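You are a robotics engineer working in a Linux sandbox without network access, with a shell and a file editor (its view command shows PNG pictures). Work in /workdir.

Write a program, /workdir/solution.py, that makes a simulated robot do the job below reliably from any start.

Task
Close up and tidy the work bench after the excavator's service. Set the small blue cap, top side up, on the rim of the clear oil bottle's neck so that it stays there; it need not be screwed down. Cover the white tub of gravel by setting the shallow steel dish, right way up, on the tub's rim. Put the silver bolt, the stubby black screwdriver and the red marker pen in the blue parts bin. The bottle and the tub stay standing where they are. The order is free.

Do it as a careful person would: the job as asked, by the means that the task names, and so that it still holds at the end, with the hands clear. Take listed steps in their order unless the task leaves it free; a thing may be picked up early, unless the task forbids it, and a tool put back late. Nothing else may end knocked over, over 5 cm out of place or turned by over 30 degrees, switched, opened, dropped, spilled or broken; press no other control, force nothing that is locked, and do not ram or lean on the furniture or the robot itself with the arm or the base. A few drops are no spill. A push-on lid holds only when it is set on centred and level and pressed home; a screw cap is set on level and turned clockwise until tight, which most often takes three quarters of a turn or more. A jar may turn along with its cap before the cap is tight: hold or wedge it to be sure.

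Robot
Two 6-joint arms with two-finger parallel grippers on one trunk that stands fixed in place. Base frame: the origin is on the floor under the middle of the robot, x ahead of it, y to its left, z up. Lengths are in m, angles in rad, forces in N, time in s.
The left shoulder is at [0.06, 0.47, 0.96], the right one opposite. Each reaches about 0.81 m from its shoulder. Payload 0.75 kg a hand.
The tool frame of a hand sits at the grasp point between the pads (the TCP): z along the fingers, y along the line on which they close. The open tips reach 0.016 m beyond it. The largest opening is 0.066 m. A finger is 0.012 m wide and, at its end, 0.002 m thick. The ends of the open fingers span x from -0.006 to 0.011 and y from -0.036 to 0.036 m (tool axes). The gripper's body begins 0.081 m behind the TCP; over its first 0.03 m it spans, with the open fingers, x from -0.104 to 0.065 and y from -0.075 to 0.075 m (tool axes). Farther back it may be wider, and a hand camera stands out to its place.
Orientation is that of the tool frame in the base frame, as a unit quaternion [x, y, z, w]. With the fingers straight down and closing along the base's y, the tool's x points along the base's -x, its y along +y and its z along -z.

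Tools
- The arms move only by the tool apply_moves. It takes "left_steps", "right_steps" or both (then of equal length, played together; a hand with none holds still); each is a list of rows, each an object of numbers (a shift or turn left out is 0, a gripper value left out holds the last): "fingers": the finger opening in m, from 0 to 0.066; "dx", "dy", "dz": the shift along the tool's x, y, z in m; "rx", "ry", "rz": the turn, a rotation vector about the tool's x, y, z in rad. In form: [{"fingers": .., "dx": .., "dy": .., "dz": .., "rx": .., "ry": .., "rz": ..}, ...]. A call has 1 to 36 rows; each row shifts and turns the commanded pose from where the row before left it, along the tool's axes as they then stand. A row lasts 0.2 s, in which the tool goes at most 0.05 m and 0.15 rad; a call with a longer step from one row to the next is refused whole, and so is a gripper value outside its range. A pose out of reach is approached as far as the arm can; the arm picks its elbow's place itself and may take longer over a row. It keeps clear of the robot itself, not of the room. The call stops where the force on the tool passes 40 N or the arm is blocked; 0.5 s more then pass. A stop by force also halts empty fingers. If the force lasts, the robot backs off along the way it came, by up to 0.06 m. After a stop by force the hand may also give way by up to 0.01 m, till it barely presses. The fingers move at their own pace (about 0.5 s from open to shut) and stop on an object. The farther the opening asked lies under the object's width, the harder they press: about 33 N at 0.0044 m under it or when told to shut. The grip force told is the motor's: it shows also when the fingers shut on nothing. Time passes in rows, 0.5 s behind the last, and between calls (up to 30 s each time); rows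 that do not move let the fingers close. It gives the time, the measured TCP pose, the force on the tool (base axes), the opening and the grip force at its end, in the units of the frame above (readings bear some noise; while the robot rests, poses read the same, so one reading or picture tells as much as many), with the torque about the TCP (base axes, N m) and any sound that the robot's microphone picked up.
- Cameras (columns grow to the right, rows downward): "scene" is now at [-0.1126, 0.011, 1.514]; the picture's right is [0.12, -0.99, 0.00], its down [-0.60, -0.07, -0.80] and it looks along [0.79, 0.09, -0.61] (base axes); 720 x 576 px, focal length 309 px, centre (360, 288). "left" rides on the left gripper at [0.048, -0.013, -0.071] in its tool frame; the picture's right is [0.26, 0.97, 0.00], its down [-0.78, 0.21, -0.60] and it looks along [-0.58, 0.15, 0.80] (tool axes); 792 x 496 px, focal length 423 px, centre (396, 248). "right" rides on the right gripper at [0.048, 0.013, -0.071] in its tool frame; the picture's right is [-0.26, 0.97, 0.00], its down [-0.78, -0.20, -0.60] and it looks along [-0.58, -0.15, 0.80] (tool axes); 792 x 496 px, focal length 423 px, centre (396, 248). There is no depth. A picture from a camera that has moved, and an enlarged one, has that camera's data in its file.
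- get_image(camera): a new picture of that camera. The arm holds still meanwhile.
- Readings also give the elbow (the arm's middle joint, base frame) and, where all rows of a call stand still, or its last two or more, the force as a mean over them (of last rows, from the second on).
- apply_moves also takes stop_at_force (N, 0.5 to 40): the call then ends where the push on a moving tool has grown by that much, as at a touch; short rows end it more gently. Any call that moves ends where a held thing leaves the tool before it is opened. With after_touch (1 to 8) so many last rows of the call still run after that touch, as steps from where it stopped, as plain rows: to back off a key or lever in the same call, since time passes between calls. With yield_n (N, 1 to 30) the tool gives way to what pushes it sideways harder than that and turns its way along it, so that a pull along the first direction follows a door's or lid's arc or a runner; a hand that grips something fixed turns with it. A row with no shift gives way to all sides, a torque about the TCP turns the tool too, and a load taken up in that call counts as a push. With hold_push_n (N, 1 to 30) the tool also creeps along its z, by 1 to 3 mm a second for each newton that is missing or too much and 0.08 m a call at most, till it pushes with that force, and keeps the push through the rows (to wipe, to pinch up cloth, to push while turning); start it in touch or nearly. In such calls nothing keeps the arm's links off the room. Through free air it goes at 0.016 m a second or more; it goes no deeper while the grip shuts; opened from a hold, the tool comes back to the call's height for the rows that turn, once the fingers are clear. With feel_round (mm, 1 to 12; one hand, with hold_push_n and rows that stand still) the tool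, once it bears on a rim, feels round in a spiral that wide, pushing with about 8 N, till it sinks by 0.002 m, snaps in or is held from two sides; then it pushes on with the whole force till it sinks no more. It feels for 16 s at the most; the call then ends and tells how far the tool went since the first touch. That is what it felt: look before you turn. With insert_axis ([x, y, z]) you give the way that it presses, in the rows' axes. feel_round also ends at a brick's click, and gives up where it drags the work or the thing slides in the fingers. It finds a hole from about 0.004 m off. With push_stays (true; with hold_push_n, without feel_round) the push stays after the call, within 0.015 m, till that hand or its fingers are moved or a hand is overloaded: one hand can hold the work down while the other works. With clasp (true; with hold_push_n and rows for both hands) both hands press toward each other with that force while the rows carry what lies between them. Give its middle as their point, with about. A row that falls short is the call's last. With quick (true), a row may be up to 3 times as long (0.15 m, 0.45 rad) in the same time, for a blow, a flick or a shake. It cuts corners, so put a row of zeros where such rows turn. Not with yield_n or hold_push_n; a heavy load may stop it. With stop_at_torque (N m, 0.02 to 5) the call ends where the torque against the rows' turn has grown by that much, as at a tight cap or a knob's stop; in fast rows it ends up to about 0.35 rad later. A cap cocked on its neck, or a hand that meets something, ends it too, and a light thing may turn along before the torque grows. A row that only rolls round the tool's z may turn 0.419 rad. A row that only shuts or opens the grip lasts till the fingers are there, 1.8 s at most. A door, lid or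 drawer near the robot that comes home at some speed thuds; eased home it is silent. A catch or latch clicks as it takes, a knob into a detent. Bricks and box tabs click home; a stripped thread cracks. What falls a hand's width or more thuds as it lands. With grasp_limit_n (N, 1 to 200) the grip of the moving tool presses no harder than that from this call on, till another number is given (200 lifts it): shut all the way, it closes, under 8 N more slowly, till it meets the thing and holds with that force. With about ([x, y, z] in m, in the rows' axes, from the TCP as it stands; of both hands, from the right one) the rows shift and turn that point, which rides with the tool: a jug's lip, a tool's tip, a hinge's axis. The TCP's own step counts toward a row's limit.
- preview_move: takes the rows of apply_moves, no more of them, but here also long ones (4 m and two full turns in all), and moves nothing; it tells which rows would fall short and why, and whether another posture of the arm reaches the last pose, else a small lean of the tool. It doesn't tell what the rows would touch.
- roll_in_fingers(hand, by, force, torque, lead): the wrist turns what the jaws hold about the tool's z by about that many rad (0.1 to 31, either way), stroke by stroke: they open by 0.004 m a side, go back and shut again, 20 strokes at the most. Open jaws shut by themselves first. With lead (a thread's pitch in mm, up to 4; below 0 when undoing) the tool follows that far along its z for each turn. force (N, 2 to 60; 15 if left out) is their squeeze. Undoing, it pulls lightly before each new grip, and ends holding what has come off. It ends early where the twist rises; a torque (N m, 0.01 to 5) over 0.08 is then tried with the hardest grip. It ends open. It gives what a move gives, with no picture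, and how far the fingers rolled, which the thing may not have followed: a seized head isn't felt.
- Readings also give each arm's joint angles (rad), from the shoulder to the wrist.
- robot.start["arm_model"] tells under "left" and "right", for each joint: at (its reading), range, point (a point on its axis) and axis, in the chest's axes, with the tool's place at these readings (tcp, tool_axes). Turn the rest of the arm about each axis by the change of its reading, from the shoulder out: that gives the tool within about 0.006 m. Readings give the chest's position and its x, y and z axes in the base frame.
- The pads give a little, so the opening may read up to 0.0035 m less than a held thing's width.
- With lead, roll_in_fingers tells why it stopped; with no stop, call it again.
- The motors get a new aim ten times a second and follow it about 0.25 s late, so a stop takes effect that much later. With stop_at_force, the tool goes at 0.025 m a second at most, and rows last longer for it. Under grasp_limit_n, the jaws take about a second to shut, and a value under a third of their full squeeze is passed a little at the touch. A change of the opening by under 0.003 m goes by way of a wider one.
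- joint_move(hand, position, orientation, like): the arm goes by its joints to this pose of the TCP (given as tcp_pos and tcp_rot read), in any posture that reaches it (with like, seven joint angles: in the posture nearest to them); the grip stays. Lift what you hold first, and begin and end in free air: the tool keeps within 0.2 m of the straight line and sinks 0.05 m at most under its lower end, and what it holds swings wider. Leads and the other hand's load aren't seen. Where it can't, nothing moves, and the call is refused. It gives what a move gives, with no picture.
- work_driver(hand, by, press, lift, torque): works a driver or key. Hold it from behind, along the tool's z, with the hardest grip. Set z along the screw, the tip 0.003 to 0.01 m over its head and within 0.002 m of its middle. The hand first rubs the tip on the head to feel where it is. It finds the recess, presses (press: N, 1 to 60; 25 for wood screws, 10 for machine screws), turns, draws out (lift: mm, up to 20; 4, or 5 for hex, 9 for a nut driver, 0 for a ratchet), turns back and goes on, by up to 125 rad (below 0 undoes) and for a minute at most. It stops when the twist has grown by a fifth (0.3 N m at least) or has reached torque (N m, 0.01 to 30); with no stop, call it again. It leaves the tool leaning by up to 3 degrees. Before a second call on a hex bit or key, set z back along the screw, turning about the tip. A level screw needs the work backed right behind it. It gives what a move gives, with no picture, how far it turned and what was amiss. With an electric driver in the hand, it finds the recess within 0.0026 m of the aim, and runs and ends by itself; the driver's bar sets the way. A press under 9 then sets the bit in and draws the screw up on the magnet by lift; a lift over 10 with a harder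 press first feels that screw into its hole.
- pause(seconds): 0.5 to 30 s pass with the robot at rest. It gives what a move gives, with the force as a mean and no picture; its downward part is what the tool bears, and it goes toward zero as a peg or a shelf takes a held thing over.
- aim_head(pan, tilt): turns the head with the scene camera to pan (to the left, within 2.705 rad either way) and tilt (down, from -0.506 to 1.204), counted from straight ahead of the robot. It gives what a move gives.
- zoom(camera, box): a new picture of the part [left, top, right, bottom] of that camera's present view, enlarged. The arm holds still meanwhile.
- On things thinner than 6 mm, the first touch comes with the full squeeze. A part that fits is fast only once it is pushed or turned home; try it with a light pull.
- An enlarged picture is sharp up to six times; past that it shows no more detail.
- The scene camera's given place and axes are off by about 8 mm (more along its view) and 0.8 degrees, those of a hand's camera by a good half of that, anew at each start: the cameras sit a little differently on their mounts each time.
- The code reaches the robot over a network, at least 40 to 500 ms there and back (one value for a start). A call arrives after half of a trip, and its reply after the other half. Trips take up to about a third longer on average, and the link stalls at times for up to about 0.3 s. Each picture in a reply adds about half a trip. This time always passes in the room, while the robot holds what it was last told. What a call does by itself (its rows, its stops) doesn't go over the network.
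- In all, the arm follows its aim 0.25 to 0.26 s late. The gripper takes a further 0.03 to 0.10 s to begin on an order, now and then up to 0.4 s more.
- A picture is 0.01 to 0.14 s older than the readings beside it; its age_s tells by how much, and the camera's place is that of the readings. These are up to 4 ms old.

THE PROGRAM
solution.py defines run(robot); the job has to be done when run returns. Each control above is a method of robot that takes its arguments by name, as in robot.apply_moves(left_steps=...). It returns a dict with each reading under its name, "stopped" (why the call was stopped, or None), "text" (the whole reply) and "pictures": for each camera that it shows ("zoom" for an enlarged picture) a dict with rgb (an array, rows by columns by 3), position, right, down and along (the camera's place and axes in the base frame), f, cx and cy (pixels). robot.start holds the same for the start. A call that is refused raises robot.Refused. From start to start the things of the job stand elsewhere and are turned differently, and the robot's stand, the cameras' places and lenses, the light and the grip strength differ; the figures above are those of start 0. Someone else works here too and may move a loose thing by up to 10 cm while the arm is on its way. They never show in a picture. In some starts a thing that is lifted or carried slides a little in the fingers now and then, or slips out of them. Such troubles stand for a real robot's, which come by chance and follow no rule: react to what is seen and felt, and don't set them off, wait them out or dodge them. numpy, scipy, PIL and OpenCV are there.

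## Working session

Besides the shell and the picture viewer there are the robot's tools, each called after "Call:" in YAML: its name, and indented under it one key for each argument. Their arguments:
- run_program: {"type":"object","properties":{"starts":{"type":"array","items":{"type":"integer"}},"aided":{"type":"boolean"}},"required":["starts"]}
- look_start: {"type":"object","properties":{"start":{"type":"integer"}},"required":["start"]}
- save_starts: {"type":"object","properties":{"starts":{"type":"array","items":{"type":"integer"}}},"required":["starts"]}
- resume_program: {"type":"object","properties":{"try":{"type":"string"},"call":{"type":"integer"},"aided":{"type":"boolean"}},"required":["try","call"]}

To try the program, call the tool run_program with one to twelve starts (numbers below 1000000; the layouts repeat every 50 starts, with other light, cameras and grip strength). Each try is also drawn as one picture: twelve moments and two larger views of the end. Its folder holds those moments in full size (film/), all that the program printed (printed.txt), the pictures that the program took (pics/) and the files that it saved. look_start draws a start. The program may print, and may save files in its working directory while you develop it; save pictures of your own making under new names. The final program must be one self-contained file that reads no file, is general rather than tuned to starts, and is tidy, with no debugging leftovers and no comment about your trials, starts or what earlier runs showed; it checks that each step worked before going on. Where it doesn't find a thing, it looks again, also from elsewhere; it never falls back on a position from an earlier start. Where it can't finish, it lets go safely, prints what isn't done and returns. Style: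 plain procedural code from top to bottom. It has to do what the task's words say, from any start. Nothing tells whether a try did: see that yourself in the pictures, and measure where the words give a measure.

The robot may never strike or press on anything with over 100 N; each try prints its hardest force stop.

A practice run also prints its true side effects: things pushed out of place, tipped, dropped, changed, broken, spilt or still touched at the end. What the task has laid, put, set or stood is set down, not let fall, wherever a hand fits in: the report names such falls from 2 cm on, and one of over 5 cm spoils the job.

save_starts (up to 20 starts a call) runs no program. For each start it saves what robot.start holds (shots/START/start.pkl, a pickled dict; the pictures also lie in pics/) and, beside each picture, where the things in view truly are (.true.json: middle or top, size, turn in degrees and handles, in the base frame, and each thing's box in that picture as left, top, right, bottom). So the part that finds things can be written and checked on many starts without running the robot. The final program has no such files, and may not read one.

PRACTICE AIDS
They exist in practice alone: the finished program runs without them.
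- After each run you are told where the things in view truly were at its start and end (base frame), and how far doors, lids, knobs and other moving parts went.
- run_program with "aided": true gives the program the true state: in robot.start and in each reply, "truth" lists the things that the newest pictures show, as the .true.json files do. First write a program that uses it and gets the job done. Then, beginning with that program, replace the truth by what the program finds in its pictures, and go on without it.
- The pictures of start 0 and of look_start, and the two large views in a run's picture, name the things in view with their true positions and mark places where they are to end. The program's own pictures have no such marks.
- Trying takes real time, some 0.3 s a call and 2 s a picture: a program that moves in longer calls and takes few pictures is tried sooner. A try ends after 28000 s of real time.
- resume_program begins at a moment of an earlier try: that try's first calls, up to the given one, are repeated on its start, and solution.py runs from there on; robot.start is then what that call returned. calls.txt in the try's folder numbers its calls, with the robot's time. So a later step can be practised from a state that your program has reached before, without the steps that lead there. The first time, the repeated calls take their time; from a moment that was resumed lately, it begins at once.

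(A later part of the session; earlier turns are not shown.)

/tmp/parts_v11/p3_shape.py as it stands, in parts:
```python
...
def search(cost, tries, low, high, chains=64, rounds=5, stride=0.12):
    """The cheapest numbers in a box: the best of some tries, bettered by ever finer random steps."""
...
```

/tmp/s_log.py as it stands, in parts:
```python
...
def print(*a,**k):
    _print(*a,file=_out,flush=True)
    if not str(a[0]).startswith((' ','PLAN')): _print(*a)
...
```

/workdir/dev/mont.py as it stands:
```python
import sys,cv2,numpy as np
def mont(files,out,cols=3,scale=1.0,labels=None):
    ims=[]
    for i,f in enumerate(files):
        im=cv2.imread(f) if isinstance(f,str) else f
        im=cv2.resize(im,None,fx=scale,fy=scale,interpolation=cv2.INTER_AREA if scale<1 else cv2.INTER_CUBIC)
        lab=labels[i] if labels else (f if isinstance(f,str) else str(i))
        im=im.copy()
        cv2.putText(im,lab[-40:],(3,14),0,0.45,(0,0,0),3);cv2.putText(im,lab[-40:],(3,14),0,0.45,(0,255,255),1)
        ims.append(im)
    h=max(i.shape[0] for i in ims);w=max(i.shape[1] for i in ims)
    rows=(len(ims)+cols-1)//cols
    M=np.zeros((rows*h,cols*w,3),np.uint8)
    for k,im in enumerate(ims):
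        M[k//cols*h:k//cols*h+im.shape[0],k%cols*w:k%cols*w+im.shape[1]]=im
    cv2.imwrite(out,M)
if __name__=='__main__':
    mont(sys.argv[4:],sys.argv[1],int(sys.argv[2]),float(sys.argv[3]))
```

Call:
run_program:
  starts: [40,41,42,43,44,45,46,47,48,49]

```text
start 40: the program ran to its end; ended at 441 s after 326 calls; force stops 0; side effects: none; picture: runs/035_start40/film.png
truly, at the start (base frame, m): lid middle [0.44, -0.4, 0.908], turned -90.0 degrees; bottle of hydraulic oil middle [0.325, -0.217, 0.994], turned -87.0 degrees; steel parts dish middle [0.549, 0.058, 0.921], turned -1.0 degrees; tub of model gravel middle [0.486, -0.11, 0.943], turned -6.0 degrees; marker pen middle [0.38, 0.438, 0.909], turned 6.0 degrees; parts bin middle [0.525, 0.27, 0.962], turned -178.0 degrees; stubby screwdriver middle [0.405, -0.007, 0.916], turned 175.0 degrees; bolt middle [0.321, -0.027, 0.909], turned -118.0 degrees; kitchen scale tare button middle [0.534, 0.455, 0.919], slid to -0.0 (shut 0.0, open 0.002); kitchen scale middle [0.62, 0.51, 0.909], turned -90.0 degrees; left bench drawer middle [0.418, 0.315, 0.789], slid to 0.0 (shut 0.0, open 0.34); right bench drawer middle [0.418, -0.27, 0.789], slid to 0.0 (shut 0.0, open 0.34)
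truly, at the end (base frame, m): lid middle [0.325, -0.217, 1.086], turned -56.0 degrees; bottle of hydraulic oil middle [0.325, -0.217, 0.994], turned -87.0 degrees; steel parts dish middle [0.483, -0.106, 0.996], turned -70.0 degrees; tub of model gravel middle [0.486, -0.11, 0.943], turned -6.0 degrees; parts bin middle [0.525, 0.27, 0.962], turned -178.0 degrees; kitchen scale middle [0.62, 0.51, 0.909], turned -90.0 degrees
truly, parts that move: kitchen scale tare button slides from 0 (shut) to 2 (open) mm: -0 at the start, -0 to -0 on the way, -0 at the end; left bench drawer slides from 0 (shut) to 340 (open) mm: 0 at the start, 0 to 0 on the way, 0 at the end; right bench drawer slides from 0 (shut) to 340 (open) mm: 0 at the start, 0 to 0 on the way, 0 at the end; charger start key slides from 0 (shut) to 2 (open) mm: -0 at the start, -0 to -0 on the way, -0 at the end; oil flow dial turns from -120 (shut) to 120 (open) degrees: 0 at the start, 0 to 0 on the way, 0 at the end; transmitter power switch slides from -12 (shut) to 0 (open) mm: -0 at the start, -0 to -0 on the way, -0 at the end; right stick turns from 0 (shut) to 25 (open) degrees: 0 at the start, 0 to 0 on the way, 0 at the end; left stick turns from 0 (shut) to 25 (open) degrees: 0 at the start, 0 to 0 on the way, 0 at the end
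All done.

start 41: the program ran to its end; ended at 497 s after 366 calls; force stops 0; side effects: none; picture: runs/035_start41/film.png
truly, at the start (base frame, m): lid middle [0.54, -0.35, 0.908], turned -90.0 degrees; bottle of hydraulic oil middle [0.567, -0.253, 0.994], turned 1.0 degrees; steel parts dish middle [0.63, 0.098, 0.921], turned 1.0 degrees; tub of model gravel middle [0.612, -0.103, 0.943], turned 170.0 degrees; marker pen middle [0.525, 0.603, 0.909], turned 67.0 degrees; parts bin middle [0.625, 0.289, 0.962], turned 90.0 degrees; stubby screwdriver middle [0.479, 0.145, 0.916], turned 109.0 degrees; bolt middle [0.378, 0.158, 0.909], turned -137.0 degrees; kitchen scale tare button middle [0.634, 0.505, 0.919], slid to -0.0 (shut 0.0, open 0.002); left bench drawer middle [0.518, 0.365, 0.789], slid to 0.0 (shut 0.0, open 0.34)
truly, at the end (base frame, m): lid middle [0.568, -0.253, 1.086], turned -142.0 degrees; bottle of hydraulic oil middle [0.568, -0.253, 0.994], turned 1.0 degrees; steel parts dish middle [0.611, -0.103, 0.996], turned 20.0 degrees; tub of model gravel middle [0.612, -0.103, 0.943], turned 170.0 degrees; marker pen middle [0.635, 0.284, 0.913], turned 47.0 degrees; parts bin middle [0.622, 0.289, 0.962], turned 90.0 degrees; bolt middle [0.681, 0.262, 0.913], turned -66.0 degrees
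truly, parts that move: kitchen scale tare button slides from 0 (shut) to 2 (open) mm: -0 at the start, -0 to -0 on the way, -0 at the end; left bench drawer slides from 0 (shut) to 340 (open) mm: 0 at the start, 0 to 0 on the way, 0 at the end; charger start key slides from 0 (shut) to 2 (open) mm: -0 at the start, -0 to -0 on the way, -0 at the end; oil flow dial turns from -120 (shut) to 120 (open) degrees: 0 at the start, 0 to 0 on the way, 0 at the end; right bench drawer slides from 0 (shut) to 340 (open) mm: 0 at the start, 0 to 0 on the way, 0 at the end; transmitter power switch slides from -12 (shut) to 0 (open) mm: -0 at the start, -0 to -0 on the way, -0 at the end; right stick turns from 0 (shut) to 25 (open) degrees: 0 at the start, 0 to 0 on the way, 0 at the end; right stick sideways turns from 0 (shut) to 25 (open) degrees: -0 at the start, -0 to -0 on the way, -0 at the end
Starting over: the marker is not where it was.
All done.

start 42: the program ran to its end; ended at 444 s after 296 calls; force stops 0; side effects: none; picture: runs/035_start42/film.png
truly, at the start (base frame, m): lid middle [0.44, -0.5, 0.908], turned -90.0 degrees; bottle of hydraulic oil middle [0.476, -0.344, 0.994], turned -166.0 degrees; steel parts dish middle [0.502, -0.035, 0.921], turned -94.0 degrees; tub of model gravel middle [0.331, -0.261, 0.943], turned -47.0 degrees; marker pen middle [0.287, 0.399, 0.909], turned -121.0 degrees; parts bin middle [0.351, 0.171, 0.962], turned -86.0 degrees; stubby screwdriver middle [0.307, -0.054, 0.916], turned 146.0 degrees; bolt middle [0.335, -0.138, 0.909], turned 155.0 degrees; kitchen scale tare button middle [0.534, 0.355, 0.919], slid to -0.0 (shut 0.0, open 0.002); kitchen scale middle [0.62, 0.41, 0.909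], turned -90.0 degrees
truly, at the end (base frame, m): lid middle [0.476, -0.344, 1.086], turned -69.0 degrees; bottle of hydraulic oil middle [0.476, -0.344, 0.994], turned -166.0 degrees; steel parts dish middle [0.333, -0.265, 0.996], turned -114.0 degrees; tub of model gravel middle [0.331, -0.261, 0.943], turned -47.0 degrees; marker pen middle [0.346, 0.167, 0.913], turned -55.0 degrees; parts bin middle [0.351, 0.171, 0.962], turned -86.0 degrees; stubby screwdriver middle [0.308, 0.16, 0.92], turned 95.0 degrees; bolt middle [0.273, 0.194, 0.913], turned -70.0 degrees; kitchen scale tare button middle [0.534, 0.355, 0.919], slid to -0.0 (shut 0.0, open 0.002); right bench drawer middle [0.418, -0.37, 0.789], slid to 0.0 (shut 0.0, open 0.34); kitchen scale middle [0.62, 0.41, 0.909], turned -90.0 degrees
truly, parts that move: kitchen scale tare button slides from 0 (shut) to 2 (open) mm: -0 at the start, -0 to -0 on the way, -0 at the end; right bench drawer slides from 0 (shut) to 340 (open) mm: 0 at the start, 0 to 0 on the way, 0 at the end; left bench drawer slides from 0 (shut) to 340 (open) mm: 0 at the start, 0 to 0 on the way, 0 at the end; charger start key slides from 0 (shut) to 2 (open) mm: -0 at the start, -0 to -0 on the way, -0 at the end; oil flow dial turns from -120 (shut) to 120 (open) degrees: 0 at the start, 0 to 0 on the way, 0 at the end; right stick sideways turns from 0 (shut) to 25 (open) degrees: -0 at the start, -0 to -0 on the way, -0 at the end; right stick turns from 0 (shut) to 25 (open) degrees: 0 at the start, 0 to 0 on the way, 0 at the end; right track lever turns from 0 (shut) to 25 (open) degrees: 0 at the start, 0 to 0 on the way, 0 at the end
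All done.

start 43: the program ran to its end; ended at 374 s after 285 calls; force stops 1, the hardest at 40 N; side effects: none; picture: runs/035_start43/film.png
truly, at the start (base frame, m): lid middle [0.54, -0.4, 0.908], turned -90.0 degrees; bottle of hydraulic oil middle [0.484, -0.23, 0.994], turned -81.0 degrees; steel parts dish middle [0.626, 0.068, 0.921], turned -17.0 degrees; tub of model gravel middle [0.54, -0.1, 0.943], turned -90.0 degrees; marker pen middle [0.538, 0.43, 0.909], turned -82.0 degrees; parts bin middle [0.56, 0.26, 0.962], turned -90.0 degrees; stubby screwdriver middle [0.374, 0.104, 0.916], turned 98.0 degrees; bolt middle [0.427, -0.119, 0.909], turned -53.0 degrees; kitchen scale tare button middle [0.634, 0.455, 0.919], slid to -0.0 (shut 0.0, open 0.002)
truly, at the end (base frame, m): lid middle [0.484, -0.23, 1.086], turned -72.0 degrees; bottle of hydraulic oil middle [0.484, -0.23, 0.994], turned -81.0 degrees; steel parts dish middle [0.536, -0.094, 0.996], turned -64.0 degrees; tub of model gravel middle [0.54, -0.1, 0.943], turned -90.0 degrees; marker pen middle [0.611, 0.27, 0.914], turned -53.0 degrees; parts bin middle [0.56, 0.26, 0.962], turned -90.0 degrees; stubby screwdriver middle [0.528, 0.263, 0.92], turned 96.0 degrees; bolt middle [0.595, 0.239, 0.913], turned -60.0 degrees
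truly, parts that move: kitchen scale tare button slides from 0 (shut) to 2 (open) mm: -0 at the start, -0 to -0 on the way, -0 at the end; left bench drawer slides from 0 (shut) to 340 (open) mm: 0 at the start, 0 to 0 on the way, 0 at the end; charger start key slides from 0 (shut) to 2 (open) mm: -0 at the start, -0 to -0 on the way, -0 at the end; right bench drawer slides from 0 (shut) to 340 (open) mm: 0 at the start, 0 to 0 on the way, 0 at the end; oil flow dial turns from -120 (shut) to 120 (open) degrees: 0 at the start, 0 to 0 on the way, 0 at the end; transmitter power switch slides from -12 (shut) to 0 (open) mm: -0 at the start, -0 to -0 on the way, -0 at the end; right stick sideways turns from 0 (shut) to 25 (open) degrees: -0 at the start, -0 to -0 on the way, -0 at the end; right stick turns from 0 (shut) to 25 (open) degrees: 0 at the start, 0 to 0 on the way, 0 at the end
All done.

start 44: the program ran to its end; ended at 498 s after 345 calls; force stops 0; side effects: none; picture: runs/035_start44/film.png
truly, at the start (base frame, m): lid middle [0.54, -0.3, 0.908], turned -90.0 degrees; bottle of hydraulic oil middle [0.407, -0.187, 0.994], turned -23.0 degrees; steel parts dish middle [0.62, 0.16, 0.921], turned -90.0 degrees; tub of model gravel middle [0.459, 0.027, 0.943], turned -101.0 degrees; marker pen middle [0.518, 0.539, 0.909], turned -27.0 degrees; parts bin middle [0.548, 0.404, 0.962], turned -88.0 degrees; stubby screwdriver middle [0.504, 0.22, 0.916], turned 91.0 degrees; bolt middle [0.417, 0.141, 0.909], turned -17.0 degrees
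truly, at the end (base frame, m): lid middle [0.408, -0.186, 1.086], turned -71.0 degrees; bottle of hydraulic oil middle [0.408, -0.186, 0.994], turned -23.0 degrees; steel parts dish middle [0.458, 0.028, 0.996], turned -96.0 degrees; tub of model gravel middle [0.459, 0.027, 0.943], turned -101.0 degrees; marker pen middle [0.579, 0.404, 0.913], turned -48.0 degrees; parts bin middle [0.548, 0.404, 0.962], turned -88.0 degrees; stubby screwdriver middle [0.512, 0.403, 0.92], turned 97.0 degrees
truly, parts that move: left bench drawer slides from 0 (shut) to 340 (open) mm: 0 at the start, 0 to 0 on the way, 0 at the end; kitchen scale tare button slides from 0 (shut) to 2 (open) mm: -0 at the start, -0 to -0 on the way, -0 at the end; charger start key slides from 0 (shut) to 2 (open) mm: -0 at the start, -0 to -0 on the way, -0 at the end; oil flow dial turns from -120 (shut) to 120 (open) degrees: 0 at the start, 0 to 0 on the way, 0 at the end; transmitter power switch slides from -12 (shut) to 0 (open) mm: -0 at the start, -0 to -0 on the way, -0 at the end; right stick turns from 0 (shut) to 25 (open) degrees: 0 at the start, 0 to 0 on the way, 0 at the end; right stick sideways turns from 0 (shut) to 25 (open) degrees: -0 at the start, -0 to -0 on the way, -0 at the end; right bench drawer slides from 0 (shut) to 340 (open) mm: 0 at the start, 0 to 0 on the way, 0 at the end
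All done.

start 45: the program ran to its end; ended at 390 s after 298 calls; force stops 0; side effects: none; picture: runs/035_start45/film.png
truly, at the start (base frame, m): lid middle [0.44, -0.3, 0.908], turned -90.0 degrees; bottle of hydraulic oil middle [0.323, -0.221, 0.994], turned 137.0 degrees; steel parts dish middle [0.509, 0.161, 0.921], turned -100.0 degrees; tub of model gravel middle [0.362, -0.078, 0.943], turned -67.0 degrees; marker pen middle [0.304, 0.482, 0.909], turned 166.0 degrees; parts bin middle [0.522, 0.391, 0.962], turned 69.0 degrees; stubby screwdriver middle [0.296, 0.175, 0.916], turned 2.0 degrees; bolt middle [0.31, 0.081, 0.909], turned -91.0 degrees
truly, at the end (base frame, m): lid middle [0.323, -0.221, 1.086], turned -112.0 degrees; bottle of hydraulic oil middle [0.323, -0.221, 0.994], turned 137.0 degrees; steel parts dish middle [0.365, -0.079, 0.996], turned -176.0 degrees; tub of model gravel middle [0.362, -0.078, 0.943], turned -67.0 degrees; marker pen middle [0.564, 0.378, 0.913], turned -78.0 degrees; parts bin middle [0.522, 0.391, 0.962], turned 69.0 degrees; left bench drawer middle [0.418, 0.415, 0.789], slid to 0.0 (shut 0.0, open 0.34)
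truly, parts that move: left bench drawer slides from 0 (shut) to 340 (open) mm: 0 at the start, 0 to 0 on the way, 0 at the end; charger start key slides from 0 (shut) to 2 (open) mm: -0 at the start, -0 to -0 on the way, -0 at the end; oil flow dial turns from -120 (shut) to 120 (open) degrees: 0 at the start, 0 to 0 on the way, 0 at the end; transmitter power switch slides from -12 (shut) to 0 (open) mm: -0 at the start, -0 to -0 on the way, -0 at the end; right stick turns from 0 (shut) to 25 (open) degrees: 0 at the start, 0 to 0 on the way, 0 at the end; right stick sideways turns from 0 (shut) to 25 (open) degrees: -0 at the start, -0 to -0 on the way, -0 at the end; right track lever turns from 0 (shut) to 25 (open) degrees: 0 at the start, 0 to 0 on the way, 0 at the end; left track lever turns from 0 (shut) to 25 (open) degrees: 0 at the start, 0 to 0 on the way, 0 at the end
All done.

start 46: the program ran to its end; ended at 443 s after 331 calls; force stops 0; side effects: none; picture: runs/035_start46/film.png
truly, at the start (base frame, m): lid middle [0.54, -0.3, 0.908], turned -90.0 degrees; bottle of hydraulic oil middle [0.482, -0.161, 0.994], turned -112.0 degrees; steel parts dish middle [0.653, 0.168, 0.921], turned 92.0 degrees; tub of model gravel middle [0.577, -0.017, 0.943], turned 124.0 degrees; marker pen middle [0.472, 0.478, 0.909], turned -1.0 degrees; parts bin middle [0.627, 0.35, 0.962], turned 81.0 degrees; stubby screwdriver middle [0.45, 0.277, 0.916], turned -88.0 degrees; bolt middle [0.435, 0.057, 0.909], turned 144.0 degrees
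truly, at the end (base frame, m): lid middle [0.483, -0.162, 1.086], turned -72.0 degrees; bottle of hydraulic oil middle [0.483, -0.162, 0.994], turned -111.0 degrees; steel parts dish middle [0.577, -0.016, 0.996], turned 41.0 degrees; tub of model gravel middle [0.577, -0.017, 0.943], turned 124.0 degrees; marker pen middle [0.639, 0.352, 0.913], turned 46.0 degrees; parts bin middle [0.627, 0.35, 0.962], turned 81.0 degrees
truly, parts that move: kitchen scale tare button slides from 0 (shut) to 2 (open) mm: -0 at the start, -0 to -0 on the way, -0 at the end; left bench drawer slides from 0 (shut) to 340 (open) mm: 0 at the start, 0 to 0 on the way, 0 at the end; charger start key slides from 0 (shut) to 2 (open) mm: -0 at the start, -0 to -0 on the way, -0 at the end; oil flow dial turns from -120 (shut) to 120 (open) degrees: 0 at the start, 0 to 0 on the way, 0 at the end; transmitter power switch slides from -12 (shut) to 0 (open) mm: -0 at the start, -0 to -0 on the way, -0 at the end; right stick turns from 0 (shut) to 25 (open) degrees: 0 at the start, 0 to 0 on the way, 0 at the end; right stick sideways turns from 0 (shut) to 25 (open) degrees: -0 at the start, -0 to -0 on the way, -0 at the end; right bench drawer slides from 0 (shut) to 340 (open) mm: 0 at the start, 0 to 0 on the way, 0 at the end
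All done.

start 47: the program ran to its end; ended at 588 s after 361 calls; force stops 5, the hardest at 40 N; side effects: none; picture: runs/035_start47/film.png
truly, at the start (base frame, m): lid middle [0.54, -0.45, 0.908], turned -90.0 degrees; bottle of hydraulic oil middle [0.54, -0.343, 0.994], turned -178.0 degrees; steel parts dish middle [0.622, 0.017, 0.921], turned -179.0 degrees; tub of model gravel middle [0.508, -0.159, 0.943], turned -31.0 degrees; marker pen middle [0.495, 0.36, 0.909], turned 179.0 degrees; parts bin middle [0.585, 0.199, 0.962], turned 91.0 degrees; stubby screwdriver middle [0.459, 0.04, 0.916], turned -44.0 degrees; bolt middle [0.368, -0.031, 0.909], turned 87.0 degrees; kitchen scale tare button middle [0.634, 0.405, 0.919], slid to -0.0 (shut 0.0, open 0.002)
truly, at the end (base frame, m): lid middle [0.54, -0.343, 1.086], turned -108.0 degrees; bottle of hydraulic oil middle [0.54, -0.343, 0.994], turned -178.0 degrees; steel parts dish middle [0.506, -0.157, 0.996], turned 178.0 degrees; tub of model gravel middle [0.508, -0.159, 0.943], turned -31.0 degrees; marker pen middle [0.589, 0.205, 0.913], turned -114.0 degrees; parts bin middle [0.585, 0.199, 0.962], turned 91.0 degrees; stubby screwdriver middle [0.664, 0.2, 0.913], turned -106.0 degrees; bolt middle [0.631, 0.177, 0.913], turned 103.0 degrees
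truly, parts that move: kitchen scale tare button slides from 0 (shut) to 2 (open) mm: -0 at the start, -0 to -0 on the way, -0 at the end; left bench drawer slides from 0 (shut) to 340 (open) mm: 0 at the start, 0 to 0 on the way, 0 at the end; charger start key slides from 0 (shut) to 2 (open) mm: -0 at the start, -0 to -0 on the way, -0 at the end; right bench drawer slides from 0 (shut) to 340 (open) mm: 0 at the start, 0 to 0 on the way, 0 at the end; oil flow dial turns from -120 (shut) to 120 (open) degrees: 0 at the start, 0 to 0 on the way, 0 at the end; right stick sideways turns from 0 (shut) to 25 (open) degrees: -0 at the start, -0 to -0 on the way, -0 at the end; right stick turns from 0 (shut) to 25 (open) degrees: 0 at the start, 0 to 0 on the way, 0 at the end; left stick sideways turns from 0 (shut) to 25 (open) degrees: -0 at the start, -0 to -0 on the way, -0 at the end
Starting over: something holds the right arm up.
Left for later: something holds the right arm up.
All done.

start 48: the program ran to its end; ended at 503 s after 334 calls; force stops 0; side effects: none; picture: runs/035_start48/film.png
truly, at the start (base frame, m): lid middle [0.54, -0.5, 0.908], turned -90.0 degrees; bottle of hydraulic oil middle [0.476, -0.343, 0.994], turned -58.0 degrees; steel parts dish middle [0.62, -0.04, 0.921], turned -90.0 degrees; tub of model gravel middle [0.496, -0.21, 0.943], turned -75.0 degrees; marker pen middle [0.513, 0.396, 0.909], turned 164.0 degrees; parts bin middle [0.631, 0.173, 0.962], turned 88.0 degrees; stubby screwdriver middle [0.372, 0.054, 0.916], turned 76.0 degrees; bolt middle [0.505, -0.069, 0.909], turned -115.0 degrees; kitchen scale tare button middle [0.634, 0.355, 0.919], slid to -0.0 (shut 0.0, open 0.002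); right bench drawer middle [0.518, -0.37, 0.789], slid to 0.0 (shut 0.0, open 0.34)
truly, at the end (base frame, m): lid middle [0.476, -0.343, 1.086], turned -69.0 degrees; bottle of hydraulic oil middle [0.476, -0.343, 0.994], turned -58.0 degrees; steel parts dish middle [0.492, -0.216, 0.996], turned -97.0 degrees; tub of model gravel middle [0.496, -0.21, 0.943], turned -75.0 degrees; marker pen middle [0.648, 0.172, 0.912], turned -60.0 degrees; parts bin middle [0.597, 0.174, 0.962], turned 89.0 degrees; stubby screwdriver middle [0.626, 0.168, 0.92], turned 109.0 degrees; bolt middle [0.587, 0.13, 0.911], turned -49.0 degrees
truly, parts that move: kitchen scale tare button slides from 0 (shut) to 2 (open) mm: -0 at the start, -0 to -0 on the way, -0 at the end; right bench drawer slides from 0 (shut) to 340 (open) mm: 0 at the start, 0 to 0 on the way, 0 at the end; left bench drawer slides from 0 (shut) to 340 (open) mm: 0 at the start, 0 to 0 on the way, 0 at the end; charger start key slides from 0 (shut) to 2 (open) mm: -0 at the start, -0 to -0 on the way, -0 at the end; oil flow dial turns from -120 (shut) to 120 (open) degrees: 0 at the start, 0 to 0 on the way, 0 at the end; right stick sideways turns from 0 (shut) to 25 (open) degrees: -0 at the start, -0 to -0 on the way, -0 at the end; right stick turns from 0 (shut) to 25 (open) degrees: 0 at the start, 0 to 0 on the way, 0 at the end; left stick sideways turns from 0 (shut) to 25 (open) degrees: -0 at the start, -0 to -0 on the way, -0 at the end
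Starting over: the screwdriver is not where it was.
All done.

start 49: the program ran to its end; ended at 520 s after 333 calls; force stops 0; side effects: none; picture: runs/035_start49/film.png
truly, at the start (base frame, m): lid middle [0.49, -0.45, 0.908], turned -90.0 degrees; bottle of hydraulic oil middle [0.56, -0.312, 0.994], turned 121.0 degrees; steel parts dish middle [0.57, 0.01, 0.921], turned -90.0 degrees; tub of model gravel middle [0.551, -0.156, 0.943], turned -154.0 degrees; marker pen middle [0.378, 0.428, 0.909], turned -145.0 degrees; parts bin middle [0.51, 0.21, 0.962], turned -90.0 degrees; stubby screwdriver middle [0.393, 0.098, 0.916], turned -6.0 degrees; bolt middle [0.33, -0.093, 0.909], turned 109.0 degrees; kitchen scale tare button middle [0.584, 0.405, 0.919], slid to -0.0 (shut 0.0, open 0.002); right bench drawer middle [0.468, -0.32, 0.789], slid to 0.0 (shut 0.0, open 0.34); kitchen scale middle [0.67, 0.46, 0.909], turned -90.0 degrees
truly, at the end (base frame, m): lid middle [0.56, -0.312, 1.086], turned -76.0 degrees; bottle of hydraulic oil middle [0.56, -0.312, 0.994], turned 121.0 degrees; steel parts dish middle [0.548, -0.157, 0.996], turned -81.0 degrees; tub of model gravel middle [0.551, -0.156, 0.943], turned -154.0 degrees; marker pen middle [0.55, 0.206, 0.914], turned -50.0 degrees; parts bin middle [0.51, 0.21, 0.962], turned -90.0 degrees; stubby screwdriver middle [0.476, 0.216, 0.92], turned 90.0 degrees; bolt middle [0.527, 0.181, 0.913], turned 97.0 degrees
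truly, parts that move: kitchen scale tare button slides from 0 (shut) to 2 (open) mm: -0 at the start, -0 to -0 on the way, -0 at the end; right bench drawer slides from 0 (shut) to 340 (open) mm: 0 at the start, 0 to 0 on the way, 0 at the end; left bench drawer slides from 0 (shut) to 340 (open) mm: 0 at the start, 0 to 0 on the way, 0 at the end; charger start key slides from 0 (shut) to 2 (open) mm: -0 at the start, -0 to -0 on the way, -0 at the end; oil flow dial turns from -120 (shut) to 120 (open) degrees: 0 at the start, 0 to 0 on the way, 0 at the end; transmitter power switch slides from -12 (shut) to 0 (open) mm: -0 at the start, -0 to -0 on the way, -0 at the end; right stick sideways turns from 0 (shut) to 25 (open) degrees: -0 at the start, -0 to -0 on the way, -0 at the end; right stick turns from 0 (shut) to 25 (open) degrees: 0 at the start, 0 to 0 on the way, 0 at the end
Starting over: the marker is not where it was.
All done.
```

```bash
cd /workdir && cat dev/insp.py | head -40; python3 dev/insp.py runs/035_start40 runs/035_start41 runs/035_start44 runs/035_start45 runs/035_start46; ls view/m.png
```

```text
"""Montage of the inspection pictures (hand picture followed by a full survey) of runs."""
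import sys,glob,os,re
sys.path.insert(0,'/workdir/dev')
from mont import mont
files=[];labs=[]
for run in sys.argv[1:]:
    fs=sorted(glob.glob(f'/workdir/runs/{run}/pics/*.png'),key=lambda f:int(os.path.basename(f).split('_')[0]))
    pick=[]
    for i,f in enumerate(fs):
        if re.search('left|right',os.path.basename(f)) and len(fs)>i+8 and all('zoom' in g for g in fs[i+1:i+9]):
            pick.append(f)
    pick=pick[2:][-3:]
    files+=pick;labs+=[run+' '+os.path.basename(f) for f in pick]
mont(files,'/workdir/view/m.png',3,0.6,labs)
view/m.pngTraceback (most recent call last):
  File "/workdir/dev/insp.py", line 14, in <module>
    mont(files,'/workdir/view/m.png',3,0.6,labs)
    ~~~~^^^^^^^^^^^^^^^^^^^^^^^^^^^^^^^^^^^^^^^^
  File "/workdir/dev/mont.py", line 11, in mont
    h=max(i.shape[0] for i in ims);w=max(i.shape[1] for i in ims)
ValueError: max() iterable argument is empty
```

```bash
cd /workdir && python3 dev/insp.py 035_start40 035_start41 035_start44 035_start45 035_start46; ls -la view/m.png
```

```text
-rw-r--r-- 1 agent agent 2697081 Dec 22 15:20 view/m.png
```

View /workdir/view/m.png

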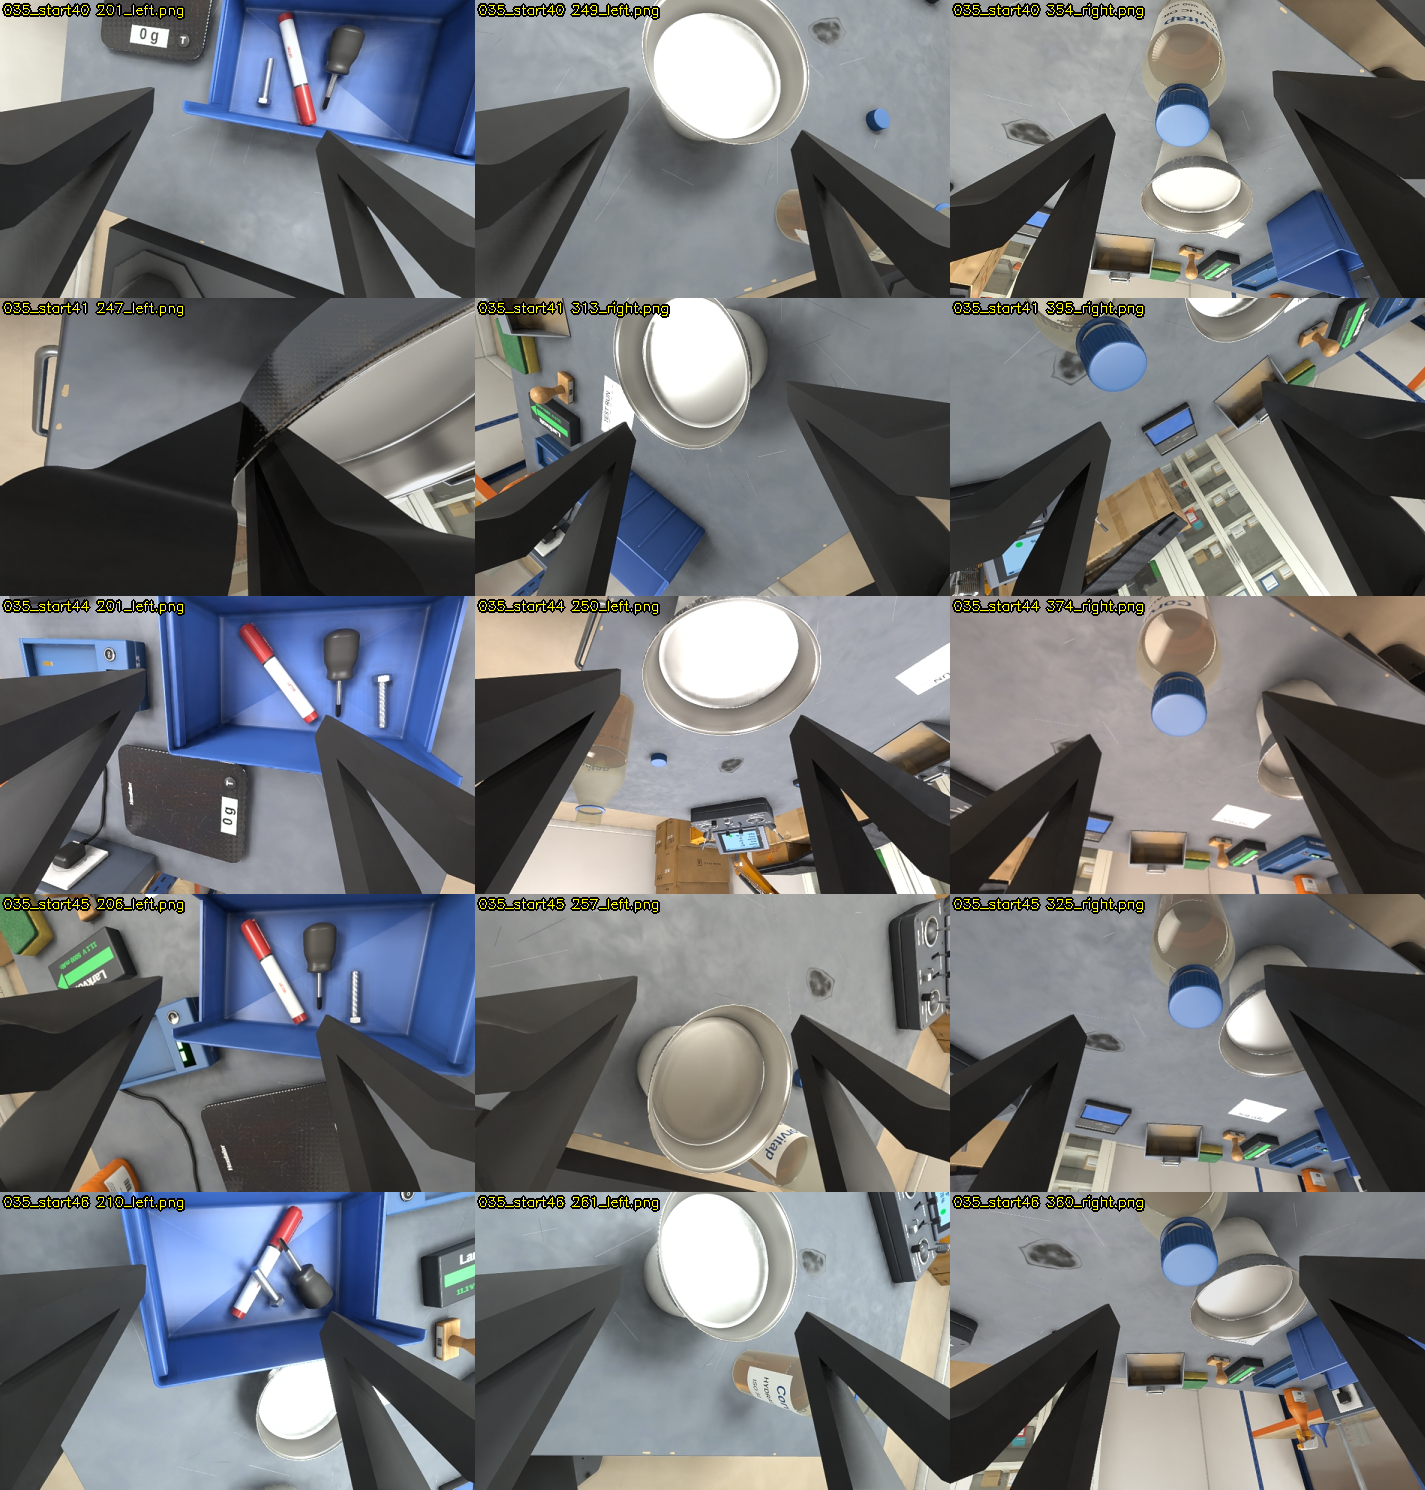

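```bash
cd /workdir && python3 - <<'E'
import glob,os,re,sys
sys.path.insert(0,'dev')
from mont import mont
run='035_start41'
fs=sorted(glob.glob(f'/workdir/runs/{run}/pics/*.png'),key=lambda f:int(os.path.basename(f).split('_')[0]))
pick=[]
for i,f in enumerate(fs):
    if re.search('left|right',os.path.basename(f)) and len(fs)>i+8 and all('zoom' in g for g in fs[i+1:i+9]):
        pick.append(f)
print(pick)
mont(pick,'/workdir/view/m.png',3,0.6,[os.path.basename(f) for f in pick])
E
cat runs/035_start47/printed.txt; grep -n -i "stop" runs/035_start47/calls.txt | cut -c1-260 | head -60
```

```text
['/workdir/runs/035_start41/pics/000_right.png', '/workdir/runs/035_start41/pics/040_right.png', '/workdir/runs/035_start41/pics/055_left.png', '/workdir/runs/035_start41/pics/113_left.png', '/workdir/runs/035_start41/pics/170_left.png', '/workdir/runs/035_start41/pics/216_left.png', '/workdir/runs/035_start41/pics/247_left.png', '/workdir/runs/035_start41/pics/313_right.png', '/workdir/runs/035_start41/pics/395_right.png']
Starting over: something holds the right arm up.
Left for later: something holds the right arm up.
All done.
```

View /workdir/view/m.png

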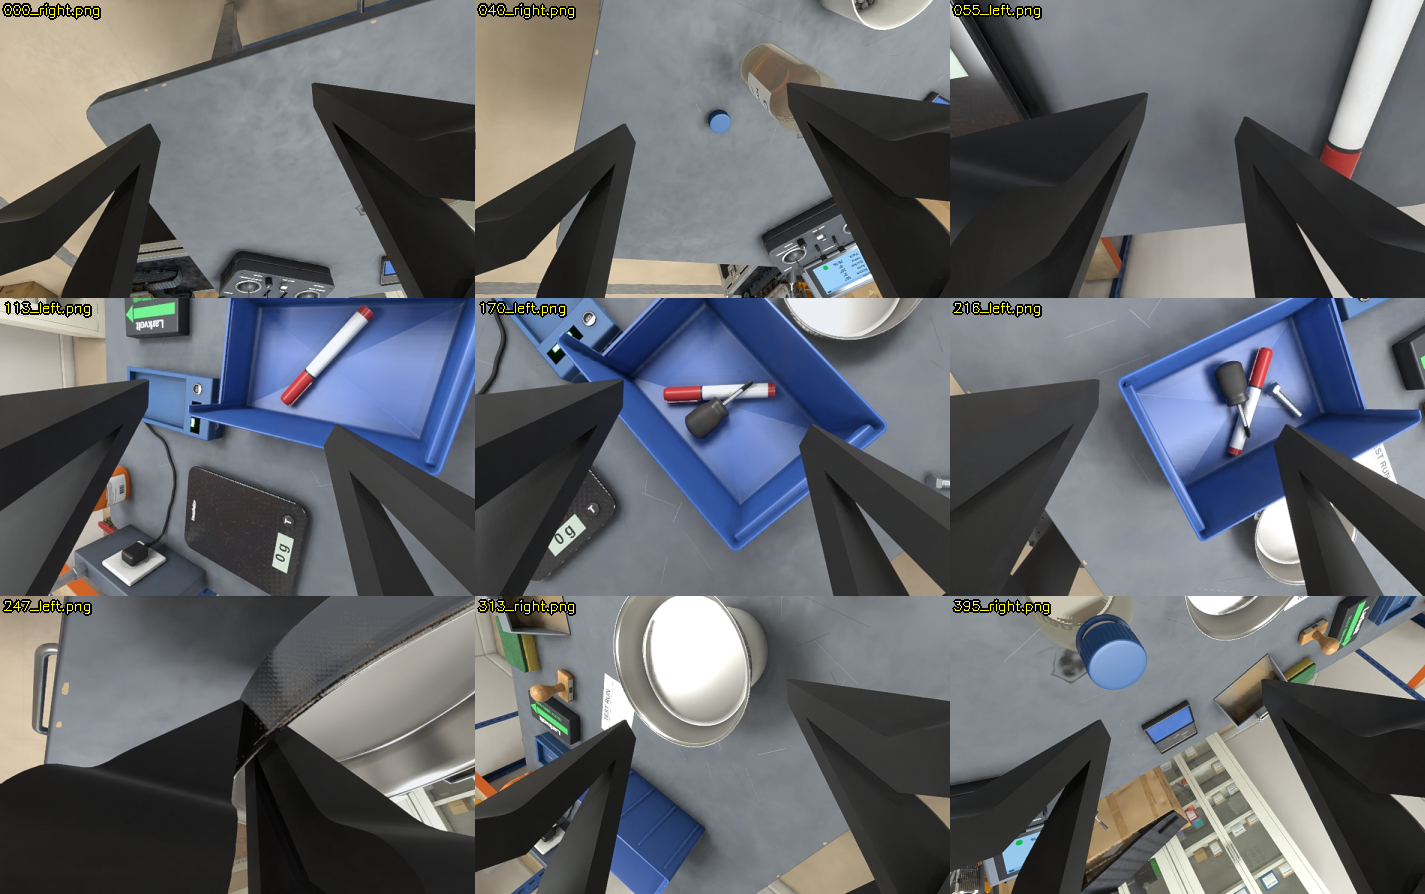

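View /workdir/runs/035_start47/film.png

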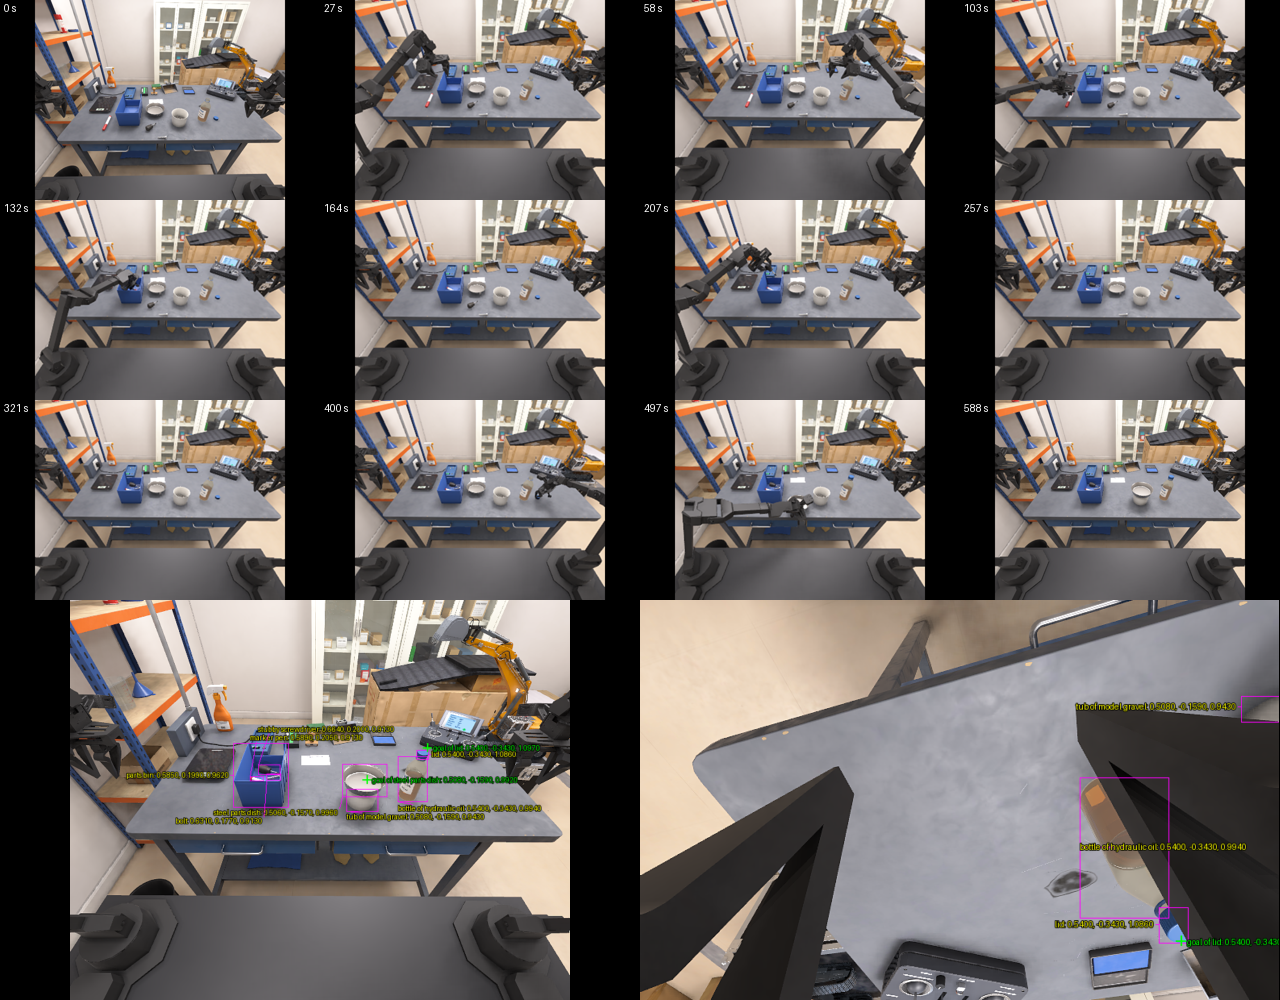

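```bash
cd /workdir && ls runs/035_start47 runs/035_start47/film; sed -n 1,5p runs/035_start47/calls.txt | cut -c1-200; awk '{print}' runs/035_start47/calls.txt | grep -v zoom | sed -n 120,200p | cut -c1-170
```

```text
runs/035_start47:
calls.txt
film
film.png
pics
printed.txt
solution.py

runs/035_start47/film:
00_0s.png
01_27s.png
02_58s.png
03_103s.png
04_132s.png
05_164s.png
06_207s.png
07_257s.png
08_321s.png
09_400s.png
10_497s.png
11_588s.png
1 1.2 s apply_moves
2 2.5 s apply_moves
3 4.0 s aim_head
4 4.4 s zoom
5 5.0 s zoom
156 280.9 s apply_moves
157 284.1 s apply_moves
158 286.7 s apply_moves
159 288.8 s apply_moves
161 291.8 s apply_moves
163 293.7 s apply_moves
164 295.1 s apply_moves
165 296.4 s apply_moves
166 297.9 s apply_moves
167 299.4 s apply_moves
168 300.7 s apply_moves
169 302.4 s apply_moves
170 304.3 s apply_moves
171 306.7 s apply_moves
172 309.8 s apply_moves
173 311.1 s apply_moves
174 312.8 s apply_moves
175 313.2 s get_image
176 321.1 s apply_moves
185 329.2 s apply_moves
186 333.3 s apply_moves
187 335.6 s apply_moves
188 336.0 s get_image
189 337.9 s apply_moves
190 339.6 s apply_moves
191 342.1 s apply_moves
192 343.6 s apply_moves
193 345.1 s apply_moves
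194 346.6 s apply_moves
195 347.9 s apply_moves
196 349.2 s apply_moves
197 349.6 s get_image
198 351.1 s apply_moves
199 352.4 s apply_moves
200 353.7 s apply_moves
201 355.4 s apply_moves
202 357.4 s apply_moves
203 359.4 s apply_moves
204 361.2 s apply_moves
205 362.8 s apply_moves
206 364.8 s apply_moves
207 366.3 s apply_moves
208 367.5 s apply_moves
209 369.0 s apply_moves
210 370.6 s apply_moves
211 372.3 s apply_moves
212 373.9 s apply_moves
213 378.0 s apply_moves
214 379.3 s apply_moves
223 387.8 s apply_moves
224 390.6 s apply_moves
225 391.9 s apply_moves
226 392.3 s get_image
227 394.8 s apply_moves
228 396.1 s apply_moves
229 397.6 s apply_moves
230 398.9 s apply_moves
231 400.2 s apply_moves
232 401.5 s apply_moves
233 402.8 s apply_moves
234 403.1 s get_image
235 404.6 s apply_moves
236 405.9 s apply_moves
237 407.2 s apply_moves
238 408.9 s apply_moves
239 410.8 s apply_moves
240 411.1 s get_image
241 414.4 s apply_moves
242 416.1 s apply_moves
243 416.4 s get_image
245 418.6 s apply_moves
246 420.1 s apply_moves
247 421.6 s apply_moves
248 422.9 s apply_moves
249 424.2 s apply_moves
250 425.5 s apply_moves
251 426.8 s apply_moves
252 428.0 s apply_moves
253 429.3 s apply_moves
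254 429.7 s get_image
255 432.1 s apply_moves
```

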